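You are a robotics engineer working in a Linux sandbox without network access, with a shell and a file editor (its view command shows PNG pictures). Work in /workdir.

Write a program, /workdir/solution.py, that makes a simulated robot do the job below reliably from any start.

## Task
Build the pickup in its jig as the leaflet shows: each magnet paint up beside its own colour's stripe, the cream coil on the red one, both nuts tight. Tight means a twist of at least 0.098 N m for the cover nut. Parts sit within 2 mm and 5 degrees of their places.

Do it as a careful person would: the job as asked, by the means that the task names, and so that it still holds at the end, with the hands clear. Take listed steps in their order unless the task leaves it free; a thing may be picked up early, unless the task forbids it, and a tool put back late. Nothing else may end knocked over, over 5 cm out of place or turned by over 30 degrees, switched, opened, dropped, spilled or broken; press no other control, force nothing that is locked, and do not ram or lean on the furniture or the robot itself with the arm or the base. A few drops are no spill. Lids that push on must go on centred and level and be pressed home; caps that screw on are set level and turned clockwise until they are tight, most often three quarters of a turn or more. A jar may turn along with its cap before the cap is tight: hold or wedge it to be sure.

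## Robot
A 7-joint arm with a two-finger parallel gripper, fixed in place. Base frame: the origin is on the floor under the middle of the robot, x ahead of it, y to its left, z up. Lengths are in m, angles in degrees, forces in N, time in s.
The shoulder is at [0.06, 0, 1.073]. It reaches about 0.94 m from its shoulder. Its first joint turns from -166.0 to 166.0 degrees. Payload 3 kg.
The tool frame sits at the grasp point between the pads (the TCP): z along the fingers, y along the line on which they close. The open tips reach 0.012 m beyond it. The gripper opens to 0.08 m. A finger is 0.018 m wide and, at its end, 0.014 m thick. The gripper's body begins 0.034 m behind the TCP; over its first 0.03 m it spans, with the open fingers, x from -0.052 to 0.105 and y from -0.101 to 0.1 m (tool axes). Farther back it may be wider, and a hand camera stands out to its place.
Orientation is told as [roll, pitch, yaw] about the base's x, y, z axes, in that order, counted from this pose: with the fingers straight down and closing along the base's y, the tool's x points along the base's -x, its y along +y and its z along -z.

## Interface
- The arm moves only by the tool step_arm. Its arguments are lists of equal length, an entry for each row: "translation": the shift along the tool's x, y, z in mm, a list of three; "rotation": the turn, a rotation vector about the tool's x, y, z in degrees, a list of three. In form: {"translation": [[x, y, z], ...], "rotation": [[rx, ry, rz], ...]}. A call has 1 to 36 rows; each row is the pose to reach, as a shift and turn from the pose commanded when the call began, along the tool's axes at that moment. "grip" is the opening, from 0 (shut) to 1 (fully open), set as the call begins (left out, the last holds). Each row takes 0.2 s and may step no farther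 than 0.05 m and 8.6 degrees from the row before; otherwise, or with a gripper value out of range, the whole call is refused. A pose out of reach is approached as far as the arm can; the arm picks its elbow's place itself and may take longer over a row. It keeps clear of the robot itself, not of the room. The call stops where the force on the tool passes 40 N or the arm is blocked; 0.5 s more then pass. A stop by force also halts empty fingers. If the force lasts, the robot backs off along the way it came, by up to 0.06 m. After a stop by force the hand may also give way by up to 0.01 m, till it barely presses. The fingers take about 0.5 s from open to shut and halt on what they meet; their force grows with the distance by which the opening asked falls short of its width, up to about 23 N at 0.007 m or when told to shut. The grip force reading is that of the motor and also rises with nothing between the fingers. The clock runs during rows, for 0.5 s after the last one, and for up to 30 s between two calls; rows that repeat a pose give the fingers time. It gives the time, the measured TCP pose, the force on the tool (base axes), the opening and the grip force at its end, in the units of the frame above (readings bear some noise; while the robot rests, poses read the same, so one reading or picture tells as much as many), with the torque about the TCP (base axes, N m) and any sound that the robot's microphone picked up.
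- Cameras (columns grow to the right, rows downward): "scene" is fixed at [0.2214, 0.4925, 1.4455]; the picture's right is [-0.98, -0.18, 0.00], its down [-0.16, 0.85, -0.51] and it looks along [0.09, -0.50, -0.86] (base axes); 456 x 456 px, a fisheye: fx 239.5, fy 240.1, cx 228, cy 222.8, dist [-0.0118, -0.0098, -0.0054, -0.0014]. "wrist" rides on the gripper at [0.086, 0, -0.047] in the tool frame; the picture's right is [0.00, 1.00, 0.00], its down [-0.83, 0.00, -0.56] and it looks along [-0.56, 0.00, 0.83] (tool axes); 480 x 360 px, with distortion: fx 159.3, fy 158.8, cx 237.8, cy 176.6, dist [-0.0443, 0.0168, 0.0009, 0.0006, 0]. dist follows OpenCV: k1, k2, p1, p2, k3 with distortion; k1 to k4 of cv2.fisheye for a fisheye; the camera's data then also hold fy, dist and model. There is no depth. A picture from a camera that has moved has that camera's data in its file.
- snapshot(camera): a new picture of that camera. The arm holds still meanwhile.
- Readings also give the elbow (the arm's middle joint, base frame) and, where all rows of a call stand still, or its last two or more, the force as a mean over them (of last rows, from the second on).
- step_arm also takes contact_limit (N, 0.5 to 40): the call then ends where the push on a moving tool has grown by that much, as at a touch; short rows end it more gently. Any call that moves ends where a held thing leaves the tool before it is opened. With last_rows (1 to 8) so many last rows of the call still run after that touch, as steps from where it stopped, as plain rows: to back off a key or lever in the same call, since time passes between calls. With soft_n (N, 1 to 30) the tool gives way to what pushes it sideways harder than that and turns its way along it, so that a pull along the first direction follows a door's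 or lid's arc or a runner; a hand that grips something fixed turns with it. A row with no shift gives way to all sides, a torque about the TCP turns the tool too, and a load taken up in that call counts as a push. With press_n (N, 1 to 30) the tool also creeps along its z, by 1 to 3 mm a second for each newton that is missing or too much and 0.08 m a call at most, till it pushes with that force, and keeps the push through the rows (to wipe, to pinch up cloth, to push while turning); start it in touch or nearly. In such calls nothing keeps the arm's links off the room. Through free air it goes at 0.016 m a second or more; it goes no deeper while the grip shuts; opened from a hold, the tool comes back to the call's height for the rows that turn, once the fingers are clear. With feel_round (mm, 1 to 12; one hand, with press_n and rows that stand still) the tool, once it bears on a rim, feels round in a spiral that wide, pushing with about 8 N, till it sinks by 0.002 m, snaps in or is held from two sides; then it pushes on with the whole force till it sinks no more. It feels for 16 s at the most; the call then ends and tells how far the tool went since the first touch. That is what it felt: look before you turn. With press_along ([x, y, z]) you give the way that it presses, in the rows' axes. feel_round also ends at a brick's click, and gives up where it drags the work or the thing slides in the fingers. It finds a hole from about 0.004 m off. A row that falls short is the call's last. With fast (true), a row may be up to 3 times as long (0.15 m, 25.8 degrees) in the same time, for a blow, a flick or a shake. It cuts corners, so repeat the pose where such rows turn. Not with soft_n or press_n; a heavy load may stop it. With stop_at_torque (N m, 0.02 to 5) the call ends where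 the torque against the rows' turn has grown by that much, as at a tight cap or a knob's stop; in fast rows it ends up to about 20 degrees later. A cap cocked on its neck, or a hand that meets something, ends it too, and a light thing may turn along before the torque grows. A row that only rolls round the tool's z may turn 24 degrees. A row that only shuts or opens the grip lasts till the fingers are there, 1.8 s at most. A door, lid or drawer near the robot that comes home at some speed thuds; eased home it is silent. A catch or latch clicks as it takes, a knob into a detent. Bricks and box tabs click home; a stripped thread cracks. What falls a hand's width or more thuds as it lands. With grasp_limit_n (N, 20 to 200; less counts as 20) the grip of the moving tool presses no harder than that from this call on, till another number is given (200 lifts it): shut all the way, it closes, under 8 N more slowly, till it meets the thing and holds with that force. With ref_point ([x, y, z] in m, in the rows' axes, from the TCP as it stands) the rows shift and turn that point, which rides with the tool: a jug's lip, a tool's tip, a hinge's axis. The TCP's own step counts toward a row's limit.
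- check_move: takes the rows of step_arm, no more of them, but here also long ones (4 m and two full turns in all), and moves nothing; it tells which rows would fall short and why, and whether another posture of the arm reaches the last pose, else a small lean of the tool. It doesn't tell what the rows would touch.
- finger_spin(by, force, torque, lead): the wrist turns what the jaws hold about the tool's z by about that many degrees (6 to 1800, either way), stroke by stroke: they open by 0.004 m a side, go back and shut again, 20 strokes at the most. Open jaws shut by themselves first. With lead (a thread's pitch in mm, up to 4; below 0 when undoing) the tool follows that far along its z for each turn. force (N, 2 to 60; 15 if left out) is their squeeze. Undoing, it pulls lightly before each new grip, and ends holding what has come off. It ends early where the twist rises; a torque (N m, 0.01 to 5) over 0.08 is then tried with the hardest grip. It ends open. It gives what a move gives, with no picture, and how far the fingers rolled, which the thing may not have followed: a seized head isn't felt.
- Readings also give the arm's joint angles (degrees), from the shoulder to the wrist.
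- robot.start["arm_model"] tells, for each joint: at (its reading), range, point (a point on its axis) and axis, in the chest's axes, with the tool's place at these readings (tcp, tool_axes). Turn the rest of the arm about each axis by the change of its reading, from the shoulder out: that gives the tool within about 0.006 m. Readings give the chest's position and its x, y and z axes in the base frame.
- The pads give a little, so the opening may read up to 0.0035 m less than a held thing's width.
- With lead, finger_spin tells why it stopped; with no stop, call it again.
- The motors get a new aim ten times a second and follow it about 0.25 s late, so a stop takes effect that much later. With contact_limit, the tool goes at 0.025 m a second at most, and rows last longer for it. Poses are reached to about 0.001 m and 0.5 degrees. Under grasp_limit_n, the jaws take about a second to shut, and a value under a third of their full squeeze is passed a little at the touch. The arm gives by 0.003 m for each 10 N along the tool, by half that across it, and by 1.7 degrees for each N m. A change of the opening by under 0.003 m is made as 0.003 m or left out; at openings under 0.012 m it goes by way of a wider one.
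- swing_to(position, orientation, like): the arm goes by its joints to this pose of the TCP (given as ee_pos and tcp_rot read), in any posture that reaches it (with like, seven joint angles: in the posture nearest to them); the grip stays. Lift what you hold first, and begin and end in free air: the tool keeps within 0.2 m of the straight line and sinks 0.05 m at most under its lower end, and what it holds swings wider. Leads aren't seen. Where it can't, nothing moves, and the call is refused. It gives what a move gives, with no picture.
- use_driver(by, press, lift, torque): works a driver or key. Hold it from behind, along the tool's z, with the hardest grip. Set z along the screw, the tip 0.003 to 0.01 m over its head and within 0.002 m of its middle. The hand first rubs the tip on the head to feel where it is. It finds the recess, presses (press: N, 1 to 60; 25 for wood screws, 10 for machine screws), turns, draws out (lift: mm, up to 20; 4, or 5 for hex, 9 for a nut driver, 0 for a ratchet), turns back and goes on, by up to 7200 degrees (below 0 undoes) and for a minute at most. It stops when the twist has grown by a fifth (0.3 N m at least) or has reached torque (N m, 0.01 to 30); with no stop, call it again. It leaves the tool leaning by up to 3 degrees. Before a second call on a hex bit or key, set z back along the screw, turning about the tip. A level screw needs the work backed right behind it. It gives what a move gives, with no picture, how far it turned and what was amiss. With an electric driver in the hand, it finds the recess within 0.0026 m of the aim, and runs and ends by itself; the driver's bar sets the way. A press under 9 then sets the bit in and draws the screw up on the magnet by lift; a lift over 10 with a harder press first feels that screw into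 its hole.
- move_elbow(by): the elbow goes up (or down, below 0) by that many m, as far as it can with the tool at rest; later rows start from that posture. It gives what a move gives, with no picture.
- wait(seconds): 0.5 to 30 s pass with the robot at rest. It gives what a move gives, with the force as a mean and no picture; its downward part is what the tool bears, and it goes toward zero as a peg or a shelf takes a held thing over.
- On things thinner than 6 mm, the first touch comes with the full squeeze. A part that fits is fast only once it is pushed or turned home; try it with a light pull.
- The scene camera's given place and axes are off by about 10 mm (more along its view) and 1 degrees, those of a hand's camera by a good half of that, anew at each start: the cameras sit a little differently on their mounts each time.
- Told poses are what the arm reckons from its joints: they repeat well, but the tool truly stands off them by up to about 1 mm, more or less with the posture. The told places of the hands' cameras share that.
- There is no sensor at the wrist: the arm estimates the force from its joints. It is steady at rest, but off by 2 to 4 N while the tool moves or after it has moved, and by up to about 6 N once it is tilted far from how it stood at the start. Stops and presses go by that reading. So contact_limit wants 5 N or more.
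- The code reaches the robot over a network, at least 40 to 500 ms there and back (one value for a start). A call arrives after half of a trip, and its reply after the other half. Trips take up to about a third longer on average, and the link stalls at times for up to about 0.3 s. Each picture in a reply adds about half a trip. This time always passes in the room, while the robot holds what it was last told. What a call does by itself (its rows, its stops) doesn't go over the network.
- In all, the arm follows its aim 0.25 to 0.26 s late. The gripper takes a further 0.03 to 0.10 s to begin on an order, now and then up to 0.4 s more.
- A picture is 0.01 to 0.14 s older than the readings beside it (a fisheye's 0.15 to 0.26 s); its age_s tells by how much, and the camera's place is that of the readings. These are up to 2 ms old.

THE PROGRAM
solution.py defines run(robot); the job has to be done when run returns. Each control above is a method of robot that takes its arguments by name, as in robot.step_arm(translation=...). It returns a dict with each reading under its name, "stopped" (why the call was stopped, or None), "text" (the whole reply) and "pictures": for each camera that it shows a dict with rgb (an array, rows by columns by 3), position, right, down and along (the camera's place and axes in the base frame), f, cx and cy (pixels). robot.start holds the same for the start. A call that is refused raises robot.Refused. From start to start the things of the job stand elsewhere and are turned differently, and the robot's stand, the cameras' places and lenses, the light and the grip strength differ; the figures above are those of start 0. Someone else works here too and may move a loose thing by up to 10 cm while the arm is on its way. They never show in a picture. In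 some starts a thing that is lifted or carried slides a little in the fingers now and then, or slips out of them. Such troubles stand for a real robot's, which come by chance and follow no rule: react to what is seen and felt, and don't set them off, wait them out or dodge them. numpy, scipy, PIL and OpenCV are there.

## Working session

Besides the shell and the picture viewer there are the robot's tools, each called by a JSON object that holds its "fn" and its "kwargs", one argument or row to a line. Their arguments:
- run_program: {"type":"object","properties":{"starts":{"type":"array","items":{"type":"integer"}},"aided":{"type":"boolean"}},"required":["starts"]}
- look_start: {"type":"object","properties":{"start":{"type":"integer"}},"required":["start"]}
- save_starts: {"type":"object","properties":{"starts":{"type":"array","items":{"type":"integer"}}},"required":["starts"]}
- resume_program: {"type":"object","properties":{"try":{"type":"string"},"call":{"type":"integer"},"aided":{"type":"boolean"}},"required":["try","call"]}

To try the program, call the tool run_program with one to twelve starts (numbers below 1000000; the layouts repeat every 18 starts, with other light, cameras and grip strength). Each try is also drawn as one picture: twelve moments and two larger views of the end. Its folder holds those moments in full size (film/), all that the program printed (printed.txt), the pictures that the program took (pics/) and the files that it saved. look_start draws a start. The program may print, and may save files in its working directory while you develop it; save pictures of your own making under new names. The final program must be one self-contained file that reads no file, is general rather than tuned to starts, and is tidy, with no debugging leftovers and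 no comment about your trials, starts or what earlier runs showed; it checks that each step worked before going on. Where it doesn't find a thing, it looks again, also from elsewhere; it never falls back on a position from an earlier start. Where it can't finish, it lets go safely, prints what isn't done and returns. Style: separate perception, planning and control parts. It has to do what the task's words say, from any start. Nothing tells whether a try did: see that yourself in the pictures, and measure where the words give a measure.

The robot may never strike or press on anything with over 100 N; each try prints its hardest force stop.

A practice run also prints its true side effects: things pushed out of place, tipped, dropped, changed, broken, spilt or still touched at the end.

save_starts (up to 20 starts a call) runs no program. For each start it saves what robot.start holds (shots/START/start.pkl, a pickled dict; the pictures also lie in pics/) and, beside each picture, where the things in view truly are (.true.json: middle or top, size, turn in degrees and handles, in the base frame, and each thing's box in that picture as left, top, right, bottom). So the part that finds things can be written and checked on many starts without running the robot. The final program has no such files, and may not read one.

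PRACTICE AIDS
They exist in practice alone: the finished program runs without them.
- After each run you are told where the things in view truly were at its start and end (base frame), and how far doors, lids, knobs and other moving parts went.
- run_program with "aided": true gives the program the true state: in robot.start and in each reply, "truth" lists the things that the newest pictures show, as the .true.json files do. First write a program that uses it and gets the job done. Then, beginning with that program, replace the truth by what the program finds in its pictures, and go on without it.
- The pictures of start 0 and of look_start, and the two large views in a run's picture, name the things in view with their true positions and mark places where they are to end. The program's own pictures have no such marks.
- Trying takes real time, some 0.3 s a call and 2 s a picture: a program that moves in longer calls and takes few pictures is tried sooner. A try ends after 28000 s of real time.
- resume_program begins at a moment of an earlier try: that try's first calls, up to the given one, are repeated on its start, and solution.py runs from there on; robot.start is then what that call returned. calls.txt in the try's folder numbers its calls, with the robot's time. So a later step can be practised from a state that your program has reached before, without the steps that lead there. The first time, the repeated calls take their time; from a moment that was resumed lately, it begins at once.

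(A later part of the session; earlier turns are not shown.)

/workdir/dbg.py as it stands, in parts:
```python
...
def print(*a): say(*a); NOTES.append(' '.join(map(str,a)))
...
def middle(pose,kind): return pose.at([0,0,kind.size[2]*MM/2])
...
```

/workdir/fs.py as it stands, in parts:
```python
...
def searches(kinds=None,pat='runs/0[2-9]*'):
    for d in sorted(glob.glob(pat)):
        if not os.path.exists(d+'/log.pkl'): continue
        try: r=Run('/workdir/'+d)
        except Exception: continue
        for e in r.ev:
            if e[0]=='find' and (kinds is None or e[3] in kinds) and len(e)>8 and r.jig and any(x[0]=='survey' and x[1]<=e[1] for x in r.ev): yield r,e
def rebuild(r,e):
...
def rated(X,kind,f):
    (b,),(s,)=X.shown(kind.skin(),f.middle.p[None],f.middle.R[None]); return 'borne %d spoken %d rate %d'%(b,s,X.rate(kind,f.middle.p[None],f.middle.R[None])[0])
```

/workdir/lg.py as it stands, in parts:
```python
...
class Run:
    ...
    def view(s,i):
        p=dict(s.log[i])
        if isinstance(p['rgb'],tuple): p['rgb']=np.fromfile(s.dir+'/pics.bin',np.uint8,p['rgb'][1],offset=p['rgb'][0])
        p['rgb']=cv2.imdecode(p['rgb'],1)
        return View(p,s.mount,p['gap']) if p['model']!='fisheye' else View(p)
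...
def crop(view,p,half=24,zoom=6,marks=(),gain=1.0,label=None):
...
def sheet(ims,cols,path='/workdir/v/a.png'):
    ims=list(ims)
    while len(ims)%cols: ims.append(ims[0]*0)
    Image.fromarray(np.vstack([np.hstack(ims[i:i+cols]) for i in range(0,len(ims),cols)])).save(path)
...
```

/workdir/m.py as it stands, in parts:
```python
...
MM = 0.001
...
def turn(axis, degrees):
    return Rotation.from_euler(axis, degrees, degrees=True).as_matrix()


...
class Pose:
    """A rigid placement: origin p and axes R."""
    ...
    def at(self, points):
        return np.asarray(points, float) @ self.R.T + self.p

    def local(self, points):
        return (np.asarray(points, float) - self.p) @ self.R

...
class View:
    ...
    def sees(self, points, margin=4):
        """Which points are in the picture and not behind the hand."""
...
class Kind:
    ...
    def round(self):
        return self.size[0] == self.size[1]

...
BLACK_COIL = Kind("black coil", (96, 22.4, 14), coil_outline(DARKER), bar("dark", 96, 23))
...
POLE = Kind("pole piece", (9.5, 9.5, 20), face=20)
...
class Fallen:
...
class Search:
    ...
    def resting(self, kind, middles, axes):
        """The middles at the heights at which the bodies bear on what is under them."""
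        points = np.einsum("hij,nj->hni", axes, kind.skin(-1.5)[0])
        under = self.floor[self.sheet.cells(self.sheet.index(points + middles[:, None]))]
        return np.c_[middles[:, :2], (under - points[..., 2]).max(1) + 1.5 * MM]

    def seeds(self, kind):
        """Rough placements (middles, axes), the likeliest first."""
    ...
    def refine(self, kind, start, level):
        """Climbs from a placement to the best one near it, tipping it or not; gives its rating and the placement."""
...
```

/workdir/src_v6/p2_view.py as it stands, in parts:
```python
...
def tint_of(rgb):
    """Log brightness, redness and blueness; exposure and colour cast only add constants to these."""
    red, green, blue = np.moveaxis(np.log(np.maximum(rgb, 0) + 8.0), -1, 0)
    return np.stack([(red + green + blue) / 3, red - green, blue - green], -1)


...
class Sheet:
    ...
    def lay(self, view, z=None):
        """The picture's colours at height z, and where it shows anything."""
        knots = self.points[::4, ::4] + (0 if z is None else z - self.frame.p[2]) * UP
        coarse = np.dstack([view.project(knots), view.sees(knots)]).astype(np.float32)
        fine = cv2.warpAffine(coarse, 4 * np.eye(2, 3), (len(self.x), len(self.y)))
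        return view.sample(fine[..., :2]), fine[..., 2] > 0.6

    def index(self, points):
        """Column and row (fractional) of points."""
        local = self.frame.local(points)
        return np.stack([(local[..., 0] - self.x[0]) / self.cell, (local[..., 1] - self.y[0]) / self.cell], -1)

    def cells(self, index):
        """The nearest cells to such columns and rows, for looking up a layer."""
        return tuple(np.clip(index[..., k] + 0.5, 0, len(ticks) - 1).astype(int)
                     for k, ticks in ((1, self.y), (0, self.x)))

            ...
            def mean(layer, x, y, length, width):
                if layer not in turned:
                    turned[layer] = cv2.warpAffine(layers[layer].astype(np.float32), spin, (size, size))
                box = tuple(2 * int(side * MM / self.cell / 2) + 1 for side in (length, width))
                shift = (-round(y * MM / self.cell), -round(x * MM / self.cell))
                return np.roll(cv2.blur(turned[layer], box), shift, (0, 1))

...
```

```bash
cd /workdir && F='lower off|straighten|look_over_bench|! step_arm stopped in row [0-9]*: the force on the tool changed'; grep -A75 "DROP black" runs/048_start120/trace.txt | grep -Ev "$F" | tail -n +17 | head -32 | cut -c1-170; echo; grep -A95 "DROP black" runs/048_start122/trace.txt | grep -Ev "$F" | cut -c1-170 | head -60
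```

```text
[768|314]   topple
[798|326]      FOUND black coil [152.  43.  -1.] sideways z [ 0.73 -0.68  0.  ] bench True down False | true [ 0.3  0.  -0.2] tilt 90 yaw 0
[798|326]   topple
[798|326]    lift_off
[806|329]     set_down
[808|330]        held black coil [-0.8 -0.9 -4.5] tilt 90 vs 0 yaw 180
[810|331]         held black coil [ 0.1 -1.1 -3.9] tilt 90 vs 0 yaw 180
[860|352]  [('cover', 272, 97, -12, 2.1), ('cream', 253, -184, -12, 1.89), ('magne', -209, 47, -12, 1.84), ('nut', 216, 185, -12, 1.98), ('nut', 85, 107, -12, 1.93), ('nu
[860|352]    NOT FOUND black coil [(152, 15, -1, 90)]
[860|352]    NOT FOUND pole piece [(-299, 21, -2, 0), (-230, -192, -2, 0), (-209, 139, -2, 0), (-177, -176, -2, 0), (-68, -135, -2, 0), (-61, -197, -2, 0), (6, 224, -7, 9
[860|352] fetch black coil(0, 12.8, 8)
[860|352] Setback: no black coil is to be seen
[860|352] recover
[910|373]  [('cover', 272, 97, -12, 2.1), ('cream', 253, -184, -12, 1.89), ('magne', -209, 47, -12, 1.84), ('nut', 85, 107, -12, 2.03), ('nut', 216, 185, -12, 2.01), ('po
[910|373]    FOUND black coil [151.  14.   6.] askew z [ 0.53 -0.52  0.68] bench False down False | true [ 1.9  0.2 -6.8] tilt 90 yaw 0
[910|373]  retrieve
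[931|383]      NOT FOUND black coil [(152, 15, -1, 90)]
[931|383]    NOT FOUND pole piece [(-230, -192, -2, 0), (-209, 139, -2, 0), (-177, -176, -2, 0), (-68, -135, -2, 0), (-61, -197, -2, 0), (6, 224, -7, 90), (31, 105, -2, 0
[931|383] fetch black coil(0, 12.8, 8)
[931|383] Setback: no black coil is to be seen
[931|383] recover
[981|404]  [('cover', 272, 97, -12, 2.08), ('cream', 253, -185, -12, 1.94), ('magne', -209, 47, -12, 1.83), ('nut', 85, 107, -12, 2.03), ('nut', 216, 186, -12, 2.0), ('po
[981|404]    FOUND black coil [152.  14.   3.] askew z [ 0.53 -0.52  0.67] bench False down False | true [ 0.6  1.  -3.8] tilt 90 yaw 0
[981|404]  retrieve
[1002|414]      NOT FOUND black coil [(152, 15, -1, 90)]
[1002|414]    NOT FOUND pole piece [(-230, -192, -2, 0), (-209, 139, -2, 0), (-177, -176, -2, 0), (-68, -135, -2, 0), (-61, -197, -2, 0), (6, 224, -7, 90), (31, 105, -2, 
[1002|414] fetch black coil(0, 12.8, 8)
[1002|414] Setback: no black coil is to be seen
[1002|414] recover
[1052|435]  [('cover', 272, 97, -12, 2.1), ('cream', 253, -185, -12, 1.92), ('magne', -208, 47, -12, 1.78), ('nut', 85, 107, -12, 2.06), ('nut', 216, 185, -12, 2.01), ('p
[1052|435]    NOT FOUND black coil [(152, 15, -1, 90)]
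[1052|435]    NOT FOUND pole piece [(-299, 21, -2, 0), (-230, -192, -2, 0), (-209, 139, -2, 0), (-177, -176, -2, 0), (-68, -135, -2, 0), (-61, -197, -2, 0), (6, 224, -7, 

[564|225] DROP black coil [71.  5. 55.]
[565|225] Setback: dropped
[565|225] recover
[568|225]  retrieve
[589|235]      FOUND black coil [106.  30.   8.] askew z [-0.85  0.52  0.06] bench False down False | true [-0.8  0.3  1.3] tilt 98 yaw -1
[589|235]   lift_off
[597|238]    set_down
[599|239]       held black coil [-0.9  0.4 -7.3] tilt 90 vs 0 yaw -180
[601|240]        held black coil [-0.6  0.7 -7.4] tilt 90 vs 0 yaw -180
[625|250]      FOUND black coil [226. -75.  -1.] sideways z [1. 0. 0.] bench True down False | true [ 0.2 -0.5 -0.2] tilt 90 yaw 1
[625|250]   topple
[625|250]    lift_off
[633|253]     set_down
[635|254]        held black coil [-0.3  0.1 -4.7] tilt 90 vs 0 yaw -180
[637|255]         held black coil [-0.4  1.  -4.1] tilt 90 vs 0 yaw -180
[661|265]      FOUND black coil [225. -75.  -1.] sideways z [ 1. -0.  0.] bench True down False | true [ 1.4  0.1 -0.2] tilt 90 yaw 0
[661|265]   topple
[691|277]      FOUND black coil [226. -94.  -1.] sideways z [ 1. -0.  0.] bench True down False | true [ 0.6  0.5 -0.2] tilt 90 yaw 0
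[691|277]   topple
[691|277]    lift_off
[699|280]     set_down
[701|281]        held black coil [ 0.2  1.1 -4.3] tilt 90 vs 0 yaw 180
[703|282]         held black coil [-0.1  1.  -4. ] tilt 90 vs 0 yaw -180
[718|288]      FOUND black coil [225. -89.  -1.] sideways z [1. 0. 0.] bench True down False | true [ 0.6 -0.4 -0.2] tilt 90 yaw 0
[718|288]   topple
[739|296]      FOUND black coil [ 224. -109.   -1.] sideways z [ 1. -0.  0.] bench True down False | true [-0.2 -1.1 -0.2] tilt 90 yaw 0
[739|296]   topple
[795|319]  [('cover', 215, 25, -12, 2.02), ('cream', 137, -153, -12, 2.04), ('magne', -225, 64, -12, 1.75), ('nut', 51, 114, -12, 2.03), ('nut', 274, 113, -12, 1.98), ('p
[795|319]    NOT FOUND black coil [(225, -127, -1, 90)]
[795|319] fetch black coil(0, 12.8, 8)
[795|319] Setback: no black coil is to be seen
[795|319] recover
[845|340]  [('cover', 214, 25, -12, 2.06), ('cream', 137, -153, -12, 2.05), ('magne', -225, 64, -12, 1.74), ('nut', 274, 113, -12, 2.01), ('nut', 51, 114, -12, 1.97), ('p
[845|340]    NOT FOUND black coil [(225, -127, -1, 90)]
[845|340] fetch black coil(0, 12.8, 8)
[845|340] Setback: no black coil is to be seen
[845|340] recover
[895|361]  [('cover', 214, 25, -12, 2.05), ('cream', 137, -153, -12, 2.04), ('magne', -225, 64, -12, 1.75), ('nut', 274, 113, -12, 1.98), ('nut', 51, 113, -12, 1.98), ('p
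[895|361]    NOT FOUND black coil [(225, -127, -1, 90)]
[895|361] fetch black coil(0, 12.8, 8)
[895|361] Setback: no black coil is to be seen
[895|361] recover
[945|382]  [('cover', 214, 25, -12, 2.06), ('cream', 137, -153, -12, 2.04), ('magne', -225, 64, -12, 1.72), ('nut', 274, 113, -12, 2.0), ('nut', 51, 114, -12, 2.0), ('pol
[945|382]    FOUND black coil [ 225. -125.   -1.] sideways z [1. 0. 0.] bench True down False | true [-1.9 -0.3 -0.2] tilt 90 yaw 0
[945|382]  retrieve
[957|388]      FOUND black coil [ 225. -126.   -1.] sideways z [ 1. -0.  0.] bench True down False | true [-0.6 -0.5 -0.2] tilt 90 yaw 0
[957|388]   topple
[978|396]      FOUND black coil [ 225. -145.   -1.] sideways z [ 1. -0.  0.] bench True down False | true [-0.5 -0.1 -0.2] tilt 90 yaw 0
[978|396]   topple
[999|404]      FOUND black coil [ 225. -165.   -1.] sideways z [ 1. -0.  0.] bench True down False | true [-0.5 -0.5 -0.2] tilt 90 yaw 0
[999|404]   topple
[1020|412]      FOUND black coil [ 223. -184.   -1.] sideways z [ 1. -0.  0.] bench True down False | true [-0.3 -0.7 -0.2] tilt 90 yaw 0
[1020|412]   topple
[1041|420]      FOUND black coil [ 224. -205.   -1.] sideways z [ 1. -0.  0.] bench True down False | true [-0.6 -0.3 -0.2] tilt 90 yaw 0
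[1041|420]   topple
[1062|428]      FOUND black coil [ 224. -181.   -5.] upright z [0. 0. 1.] bench True down False | true [ 0.  -1.2 -0. ] tilt 0 yaw -1
[1062|428]   visit black coil[ 224. -181.  -12.]b3.00
[1064|429]       seen black coil 1 shown 0.97 moved [0.1 0.1] -0.7 | true [-0.1 -1.3  0. ] -0.3 tilt 0
[1066|430]       seen black coil 2 shown 0.99 moved [-0.   0.1] 0.0 | true [-0.  -1.4  0. ] -0.3 tilt 0
[1066|430]      way round 1.31 0
```

```bash
cd /workdir && grep -n -A8 "def tint_of" src/p2_view.py; cat > t71.py <<'E'
from fs import *
ims=[]
for r,e in searches(['black coil'],'runs/048_start120'):
    if e[1]-1 not in (383,): continue
    X,tr,idx=rebuild(r,e); c=np.array(tr[0]['centre']); print(e[1],len(X.witnesses))
    f=Fallen(BLACK_COIL,Pose(c,turn('xz',(90,tr[0]['yaw'])))); print(rated(X,BLACK_COIL,f))
    i,j=[int(a) for a in X.sheet.cells(X.sheet.index(c))]
    for w in X.witnesses[:6]:
        col,seen=X.sheet.lay(w.view); t=tint_of(cv2.GaussianBlur(col,(0,0),0.7))-w.view.bench_tint
        sl=np.s_[i-70:i+70,j-70:j+70]
        a=np.clip(col[sl]*1.5,0,255).astype(np.uint8); b=cv2.cvtColor(((w.evidence[sl]+1)*127).astype(np.uint8),8); l=cv2.cvtColor(np.clip((t[sl][...,0]+2)*100,0,255).astype(np.uint8),8)
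        ims.append(cv2.resize(np.vstack([a,b,l]),(200,600)))
        print(t[i-1:i+2,j-1:j+2].mean((0,1)), np.percentile(t[sl][...,0][w.evidence[sl]<-0.9],[0.5,2,10,50]))
sheet(ims,6)
E
python3 t71.py
```

```text
81:def tint_of(rgb):
82-    """Log brightness, redness and blueness; exposure and colour cast only add constants to these."""
83-    red, green, blue = np.moveaxis(np.log(np.maximum(rgb, 0) + 8.0), -1, 0)
84-    return np.stack([(red + green + blue) / 3, red - green, blue - green], -1)
85-
86-
87-def ramp(value, low, high):
88-    return np.clip((value - low) / (high - low), 0.0, 1.0).astype(np.float32)
89-
384 10
borne 5091 spoken 8620 rate 8139
[-1.375  0.287 -0.169] [-1.501 -0.84  -0.463 -0.029]
[-0.068  0.984 -1.041] [-0.727 -0.565 -0.201  0.046]
[-1.711  0.244 -0.102] [-1.355 -0.81  -0.223  0.016]
[-0.847  0.669 -0.448] [-1.392 -0.713 -0.21   0.023]
[-0.398  1.026 -1.01 ] [-0.707 -0.592 -0.375 -0.013]
[-2.102  0.144 -0.125] [-1.324 -0.828 -0.585 -0.143]
```

View /workdir/v/a.png

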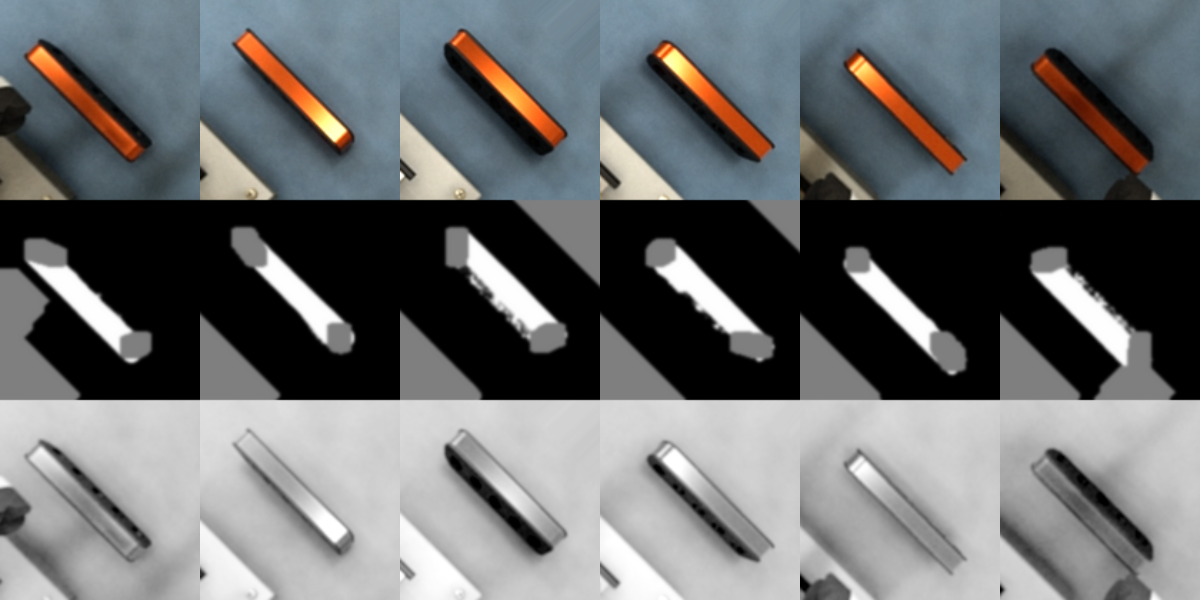

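```bash
cd /workdir && F='lower off|straighten|look_over_bench|! step_arm stopped in row [0-9]*: the force on the tool changed| seen | held | gap |way round'; grep -B7 -A12 "arm was blocked; the commanded pose is *F" runs/048_start121/trace.txt | cut -c1-200 | head -30; echo ....; awk '/SLIP at/{p=1} p' runs/048_start121/trace.txt | grep -Ev "$F" | cut -c1-210 | head -75
```

```text
....
[1396|544] SLIP at [ 207. -132.   36.] from [ 301. -182.   24.] dt 1.7 rows 16
[1396|544] Setback: the pole piece has slipped from the fingers
[1396|544] recover
[1399|544]  retrieve
[1411|550]      NOT FOUND pole piece [(-18, -14, 18, 0), (1, 12, 18, 180), (54, -67, -7, 90), (68, 36, 5, 90), (262, -163, -2, 0), (300, -183, -2, 0), (302, -183, -2, 0)]
[1458|571]  [('cover', 193, 42, -12, 2.04), ('magne', -176, 61, -12, 1.87), ('nut', 176, -17, -12, 2.06), ('nut', 112, 112, -12, 2.05), ('pole ', 262, -162, -12, 2.34), ('lying', 54, -65, -12, 1.71), ('lying', 
[1458|571]    NOT FOUND pole piece [(-188, -68, 9, 90), (-62, 73, -7, 90), (-36, -13, 18, 0), (-35, 12, 18, 0), (-18, -14, 18, 0), (-18, 12, 18, 0), (1, 12, 18, 180), (54, -67, -7, 90), (68, 36, 5, 90), (262, -
[1458|571] fetch pole piece(0, -12.8, 8)
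[1458|571]  visit pole piece[ 262. -162.  -12.]b2.34
[1468|575] insert pole piece(0, -12.8, 8)
[1480|579]  touch 0.2
[1492|583] tick_off pole piece(0, -12.8, 8)
[1492|583] fetch pole piece(18, 12.8, 8)
[1492|583]  visit lying pole piece[ 54. -65. -12.]b1.71
[1494|584]  move_aside lying pole piece[ 54. -65. -12.]b1.71
[1494|584]   make_room lying pole piece[ 54. -65. -12.]b1.71
[1494|584]    lift_off
[1499|586] Setback: the fingers met something over the pole piece
[1499|586] recover
[1549|607]  [('cover', 192, 42, -12, 2.05), ('magne', -175, 61, -12, 1.83), ('nut', 112, 113, -12, 2.06), ('nut', 176, -16, -12, 2.04), ('lying', 54, -65, -12, 1.67), ('lying', -62, 75, -12, 1.63), ('pole ', -2
[1549|607]    NOT FOUND pole piece [(-188, -68, 9, 90), (-62, 73, -7, 90), (-36, -13, 18, 0), (-35, 12, 18, 0), (-18, -14, 18, 0), (-18, 12, 18, 0), (0, -14, 18, 0), (1, 12, 18, 180), (54, -67, -7, 90), (68, 36
[1549|607] fetch pole piece(18, 12.8, 8)
[1549|607]  visit pole piece[-279. -102.    4.]b1.14
[1551|608] Setback: the pole piece isn't where it was seen
[1551|608] recover
[1601|629]  [('cover', 193, 42, -12, 2.04), ('magne', -176, 61, -12, 1.86), ('nut', 176, -17, -12, 2.07), ('nut', 112, 112, -12, 2.04), ('lying', 54, -65, -12, 1.73), ('lying', -62, 75, -12, 1.7)]
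[1601|629]    NOT FOUND pole piece [(-188, -68, 9, 90), (-62, 73, -7, 90), (-36, -13, 18, 0), (-35, 12, 18, 0), (-18, -14, 18, 0), (-18, 12, 18, 0), (0, -14, 18, 0), (1, 12, 18, 180), (54, -67, -7, 90), (68, 36
[1601|629] fetch pole piece(18, 12.8, 8)
[1601|629]  visit lying pole piece[ 54. -65. -12.]b1.73
[1603|630]  move_aside lying pole piece[ 54. -65. -12.]b1.73
[1603|630]   make_room lying pole piece[ 54. -65. -12.]b1.73
[1603|630]    lift_off
[1603|630]     drag
[1608|632]      touch -0.1
[1612|632]    retrieve
[1633|642]        FOUND pole piece [ 50. -59.  -7.] sideways z [ 0.87 -0.49  0.  ] bench True down False | true [-1.4 -1.4  0.3] tilt 90 yaw -89
[1633|642]     visit lying pole piece[ 50. -59. -12.]b3.00
[1635|643]  visit lying pole piece[ 50. -58. -12.]b3.00
[1637|644]  move_aside lying pole piece[ 49. -55. -12.]b3.00
[1637|644]   make_room lying pole piece[ 49. -55. -12.]b3.00
[1637|644]    lift_off
[1637|644]     drag
[1642|646]      touch 0.9
[1646|646]    retrieve
[1667|656]        FOUND pole piece [ 47. -66.  -7.] sideways z [ 0.7  -0.72  0.  ] bench True down False | true [-1.2 -1.5  0.3] tilt 90 yaw -89
[1667|656]     visit lying pole piece[ 47. -66. -12.]b3.00
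[1669|657]  visit lying pole piece[ 47. -67. -12.]b3.00
[1671|658]  move_aside lying pole piece[ 48. -65. -12.]b3.00
[1671|658]   make_room lying pole piece[ 48. -65. -12.]b3.00
[1671|658]    lift_off
[1676|660] Setback: the fingers met something over the pole piece
[1676|660] recover
[1726|681]  [('cover', 192, 42, -12, 2.05), ('magne', -175, 61, -12, 1.87), ('nut', 176, -17, -12, 2.08), ('nut', 112, 112, -12, 2.06), ('lying', -62, 75, -12, 1.68), ('lying', 47, -66, -12, 1.62)]
[1726|681]    NOT FOUND pole piece [(-188, -68, 9, 90), (-62, 73, -7, 90), (-36, -13, 18, 0), (-35, 12, 18, 0), (-18, -14, 18, 0), (-18, 12, 18, 0), (0, -14, 18, 0), (1, 12, 18, 180), (48, -68, -7, 90), (68, 36
[1726|681] fetch pole piece(18, 12.8, 8)
[1726|681]  visit lying pole piece[-62.  75. -12.]b1.68
[1728|682]  move_aside lying pole piece[-62.  75. -12.]b1.68
[1736|685]   set_down
[1743|687]  visit lying pole piece[ -60. -105.  -12.]b3.00
[1753|691]  set_down
[1761|693]  visit pole piece[ 299. -182.  -12.]b3.00
[1775|697] insert pole piece(18, 12.8, 8)
[1787|701]  touch 0.2
[1799|705] tick_off pole piece(18, 12.8, 8)
[1799|705] fetch pole piece(18, -12.8, 8)
[1799|705]  visit lying pole piece[ 47. -66. -12.]b1.62
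[1801|706]  move_aside lying pole piece[ 47. -67. -12.]b1.62
[1801|706]   make_room lying pole piece[ 47. -67. -12.]b1.62
[1801|706]    lift_off
[1809|709]     set_down
[1817|711]    retrieve
[1838|721]        FOUND pole piece [  39. -105.   -7.] sideways z [0.7  0.71 0.  ] bench True down False | true [-0.8 -1.5  0.3] tilt 90 yaw 89
[1838|721]     visit lying pole piece[  39. -105.  -12.]b3.00
[1844|722]  visit lying pole piece[  39. -105.  -12.]b3.00
[1854|726]  set_down
```

```bash
cd /workdir && F='lower off|straighten|look_over_bench|! step_arm stopped in row [0-9]*: the force on the tool changed| seen | held | gap |way round'; grep -B9 -A3 -m1 "arm was blocked" runs/048_start121/trace.txt | cut -c1-200; echo ....; grep -A3 "DROP pole" runs/048_start121/trace.txt | grep DROP;  grep -A9 "DROP pole" runs/048_start121/trace.txt | grep FOUND | cut -c1-250; echo; awk '/^\[1900/{p=1} /^\[19[0-9][0-9]/{p=1} p' runs/048_start121/trace.txt | grep -Ev "$F|recover|fetch" | cut -c1-150 | head -36; cat > t72.py <<'E'
from lg import *
r=Run(48,121); n=len(r.log)
e=[e for e in r.ev if e[0]=='survey'][-1]
ims=[]
for c in ((-188,-68,9),(68,36,5)):
    p=r.jig.at(np.array(c)*MM); vs=sorted([r.view(i) for i in range(e[1]-21,e[1])],key=lambda v:np.linalg.norm(v.camera.p-p)+(not v.sees(p)))[:5]
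    ims+=[crop(v,p,30,4) for v in vs]
sheet(ims,5)
E
python3 t72.py
```

```text
[93|41]  retrieve
[114|51]      FOUND baseplate [18. -9. 12.] upright z [0. 0. 1.] bench False down False | true [-5.2  0.3 10.9] tilt 8 yaw 5
[114|51]   lift_off
[119|53]    lower off [ 0.17  0.4  -0.42]
[122|54]    set_down
[124|55]       held baseplate [-1.5 -1.6  2. ] tilt 5 vs 0 yaw -179
[125|55]        ! step_arm stopped in row 6: the force on the tool changed by as much as was aske F [0.3, -1.3, 2.1] gap 0.0529 []
[126|56]        held baseplate [-1.3 -1.1  2.4] tilt 5 vs 0 yaw -179
[126|56]     lower off [-0.28 -0.05  4.79]
[132|57]       ! step_arm stopped in row 6: the arm was blocked; the commanded pose is now the m F [1.8, 3.7, 1.3] gap 0.0799 ['the wrist leant on something, up to 26 N']
[132|57] Setback: stopped in row 6: the arm was blocked; the commanded pose is now the measured one
[132|57] recover
[135|57]  look_over_bench
....
[753|297] DROP pole piece [-84.  57.  19.]
[899|356] DROP pole piece [ 67. -62.   3.]
[1018|404] DROP pole piece [-13.  32.  41.]
[1090|431] DROP pole piece [-153.   12.   18.]
[1220|479] DROP pole piece [-196.  -79.   33.]
[778|307]      FOUND pole piece [-82.  60.  -2.] askew z [-0.45 -0.56  0.7 ] bench False down False | true [-1.2 -0.5  0.5] tilt 44 yaw -49
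[924|366]      FOUND pole piece [ 54. -65.  -7.] sideways z [-0.88  0.47 -0.  ] bench True down False | true [-1.1 -1.6  0.3] tilt 90 yaw 89
[1043|414]      FOUND pole piece [-62.  75.  -7.] sideways z [ 0.05 -1.    0.  ] bench True down False | true [-1.3 -1.7  0.3] tilt 90 yaw -89
[1115|441]      FOUND pole piece [-121.    3.   -3.] askew z [-0.45  0.68  0.58] bench False down False | true [-2.   0.1 -0.6] tilt 119 yaw 20
[1245|489]      NOT FOUND pole piece [(-188, -68, 9, 90), (-62, 73, -7, 90), (-36, -13, 18, 0), (-35, 12, 18, 0), (-22, -118, -7, 90), (-18, -14, 18, 0), (-18, 12, 18, 0), (0, 102, -7, 90), (54, -67, -7, 90), (68, 36, 5, 90)]
[1292|510]    NOT FOUND pole piece [(-188, -68, 9, 90), (-62, 73, -7, 90), (-36, -13, 18, 0), (-35, 12, 18, 0), (-22, -118, -7, 90), (-18, -14, 18, 0), (-18, 12, 18, 0), (0, 102, -7, 90), (54, -67, -7, 90), (68, 36, 5, 90)]

[1900|740] tick_off pole piece(18, -12.8, 8)
[1900|740] Setback: no pole piece is to be seen
[1950|761]  [('cover', 193, 42, -12, 2.03), ('magne', -176, 61, -12, 1.86), ('nut', 176, -17, -12, 2.05), ('nut', 112, 112, -12, 2.05)]
[1950|761]    NOT FOUND pole piece [(-188, -68, 9, 90), (-36, -13, 18, 0), (-35, 12, 18, 0), (-18, -13, 18, 0), (-18, 12, 18, 0), (0, -14, 18, 0), (1,
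[1950|761] Setback: no pole piece is to be seen
[2000|782]  [('cover', 192, 42, -12, 2.08), ('magne', -176, 61, -12, 1.86), ('nut', 112, 112, -12, 2.06), ('nut', 176, -16, -12, 2.05)]
[2000|782]    NOT FOUND pole piece [(-188, -68, 9, 90), (-36, -13, 18, 0), (-35, 12, 18, 0), (-18, -13, 18, 0), (-18, 12, 18, 0), (0, -14, 18, 0), (1,
[2000|782] Setback: no pole piece is to be seen
[2050|803]  [('cover', 193, 42, -12, 2.05), ('magne', -176, 61, -12, 1.86), ('nut', 176, -17, -12, 2.06), ('nut', 112, 112, -12, 2.05)]
[2050|803]    NOT FOUND pole piece [(-188, -68, 9, 90), (-36, -13, 18, 0), (-35, 12, 18, 0), (-18, -13, 18, 0), (-18, 12, 18, 0), (0, -14, 18, 0), (1,
[2050|803] Setback: no pole piece is to be seen
[2100|824]  [('cover', 192, 42, -12, 2.05), ('magne', -176, 61, -12, 1.87), ('nut', 176, -17, -12, 2.09), ('nut', 112, 112, -12, 2.05)]
[2100|824]    NOT FOUND pole piece [(-188, -68, 9, 90), (-36, -13, 18, 0), (-35, 12, 18, 0), (-18, -13, 18, 0), (-18, 12, 18, 0), (0, -14, 18, 0), (1,
[2100|824] Setback: no pole piece is to be seen
[2150|845]  [('cover', 193, 42, -12, 2.04), ('magne', -175, 61, -12, 1.86), ('nut', 112, 112, -12, 2.07), ('nut', 176, -17, -12, 2.06), ('pole ', -200
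[2150|845]    NOT FOUND pole piece [(-188, -68, 9, 90), (-36, -13, 18, 0), (-35, 12, 18, 0), (-18, -13, 18, 0), (-18, 12, 18, 0), (0, -14, 18, 0), (1,
[2150|845]  visit pole piece[-200.  -69.   -2.]b1.14
[2157|848] Setback: the fingers met something over the pole piece
[2207|869]  [('cover', 192, 42, -12, 2.07), ('magne', -176, 61, -12, 1.86), ('nut', 176, -16, -12, 2.08), ('nut', 112, 113, -12, 2.03)]
[2207|869]    NOT FOUND pole piece [(-188, -68, 9, 90), (-36, -13, 18, 0), (-35, 12, 18, 0), (-18, -13, 18, 0), (-18, 12, 18, 0), (0, -14, 18, 0), (1,
[2207|869] Setback: no pole piece is to be seen
[2257|890]  [('cover', 193, 42, -12, 2.05), ('magne', -176, 61, -12, 1.86), ('nut', 176, -17, -12, 2.09), ('nut', 112, 112, -12, 2.05), ('pole ', -201
[2257|890]    NOT FOUND pole piece [(-188, -68, 9, 90), (-36, -13, 18, 0), (-35, 12, 18, 0), (-18, -13, 18, 0), (-18, 12, 18, 0), (0, -14, 18, 0), (1,
[2257|890]  visit pole piece[-201.  -69.   -2.]b1.14
[2265|893] Setback: the fingers shut to 0 mm on the pole piece
[2315|914]  [('cover', 192, 42, -12, 2.08), ('magne', -176, 61, -12, 1.86), ('nut', 176, -17, -12, 2.08), ('nut', 112, 112, -12, 2.06)]
[2315|914]    NOT FOUND pole piece [(-163, -55, 9, 91), (-36, -13, 18, 0), (-35, 12, 18, 0), (-18, -13, 18, 0), (-18, 12, 18, 0), (0, -14, 18, 0), (1,
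[2315|914] Setback: no pole piece is to be seen
[2365|935]  [('cover', 193, 42, -12, 2.08), ('magne', -176, 61, -12, 1.84), ('nut', 176, -17, -12, 2.06), ('nut', 112, 112, -12, 2.05)]
[2365|935]    NOT FOUND pole piece [(-163, -55, 9, 91), (-36, -13, 18, 0), (-35, 12, 18, 0), (-18, -13, 18, 0), (-18, 12, 18, 0), (0, -14, 18, 0), (1,
[2365|935] Setback: no pole piece is to be seen
[2415|956]  [('cover', 192, 42, -12, 2.06), ('magne', -176, 61, -12, 1.87), ('nut', 176, -17, -12, 2.09), ('nut', 112, 112, -12, 2.07)]
[2415|956]    NOT FOUND pole piece [(-163, -55, 9, 91), (-36, -13, 18, 0), (-35, 12, 18, 0), (-18, -13, 18, 0), (-18, 12, 18, 0), (0, -14, 18, 0), (1,
[2415|956] Setback: no pole piece is to be seen
[2465|977]  [('cover', 192, 42, -12, 2.08), ('magne', -176, 61, -12, 1.89), ('nut', 176, -17, -12, 2.08), ('nut', 112, 112, -12, 2.06)]
[2465|977]    NOT FOUND pole piece [(-163, -55, 9, 91), (-36, -13, 18, 0), (-35, 12, 18, 0), (-18, -13, 18, 0), (-18, 12, 18, 0), (0, -14, 18, 0), (1,
```

View /workdir/v/a.png

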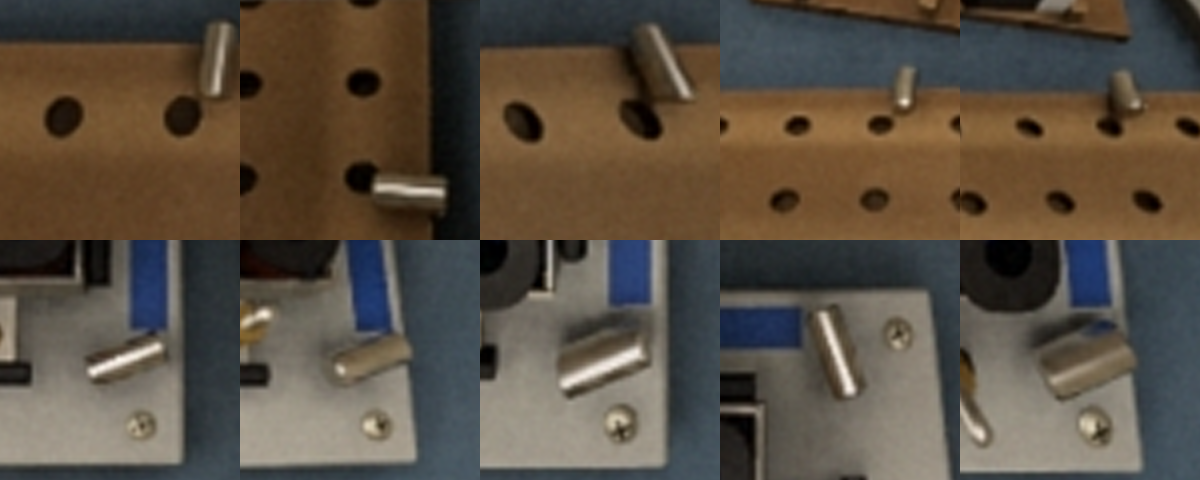

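```bash
cd /workdir && cat > t71.py <<'E'
from fs import *
ims=[]
for r,e in searches(['pole piece'],'runs/048_start121'):
    if e[1]-1 not in (489,): continue
    X,tr,idx=rebuild(r,e); t=min(tr,key=lambda t:np.linalg.norm(r.jig.local(t['centre'])-np.array([-188,-68,9])*MM)); c=np.array(t['centre']); print(e[1],len(X.witnesses),t)
    for yaw in (0,90):
        f=Fallen(POLE,Pose(c,turn('xz',(90,t['yaw']+yaw)))); print(rated(X,POLE,f), X.resting(POLE,c[None],f.middle.R[None])-c)
    ms,ax=X.seeds(POLE); print((r.jig.local(ms[:12])*1000).round())
    for lv in (True,False):
        ra,p=X.refine(POLE,Pose(ms[0],ax[0]),lv); print(ra,r.jig.local(p.p)*1000,rated(X,POLE,Fallen(POLE,p)))
    i,j=[int(a) for a in X.sheet.cells(X.sheet.index(c))]
    for w in X.witnesses[:6]:
        col,seen=X.sheet.lay(w.view)
        sl=np.s_[i-50:i+50,j-50:j+50]
        a=np.clip(col[sl]*1.5,0,255).astype(np.uint8); b=cv2.cvtColor(((w.evidence[sl]+1)*127).astype(np.uint8),8)
        ims.append(cv2.resize(np.vstack([a,b]),(200,400)))
sheet(ims,6)
E
python3 t71.py
```

```text
490 10 {'name': 'pole piece', 'centre': [0.314, 0.417, 0.761], 'size': [0.01, 0.01, 0.02], 'yaw': -81.0, 'tilt': 90, 'foot_top_z': [0.755, 0.767]}
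borne -437 spoken 753 rate 76 [[ 0.  0. -0.]]
borne -666 spoken 862 rate -264 [[ 0.  0. -0.]]
[[-397.    2.   -2.]
 [-397.    2.   -2.]
 [-397.    2.   -2.]
 [-397.    2.   -2.]
 [-397.    2.   -2.]
 [-397.    2.   -2.]
 [-394.   -0.   -2.]
 [-394.   -0.   -2.]
 [-394.   -0.   -2.]
 [-394.   -0.   -2.]
 [-397.    2.   -7.]
 [-394.   -0.   -2.]]
76.57223637816126 [-396.072    0.502   -2.   ] borne 65 spoken 78 rate 76
103.25129948142536 [-398.456    3.147   -2.055] borne 92 spoken 93 rate 103
```

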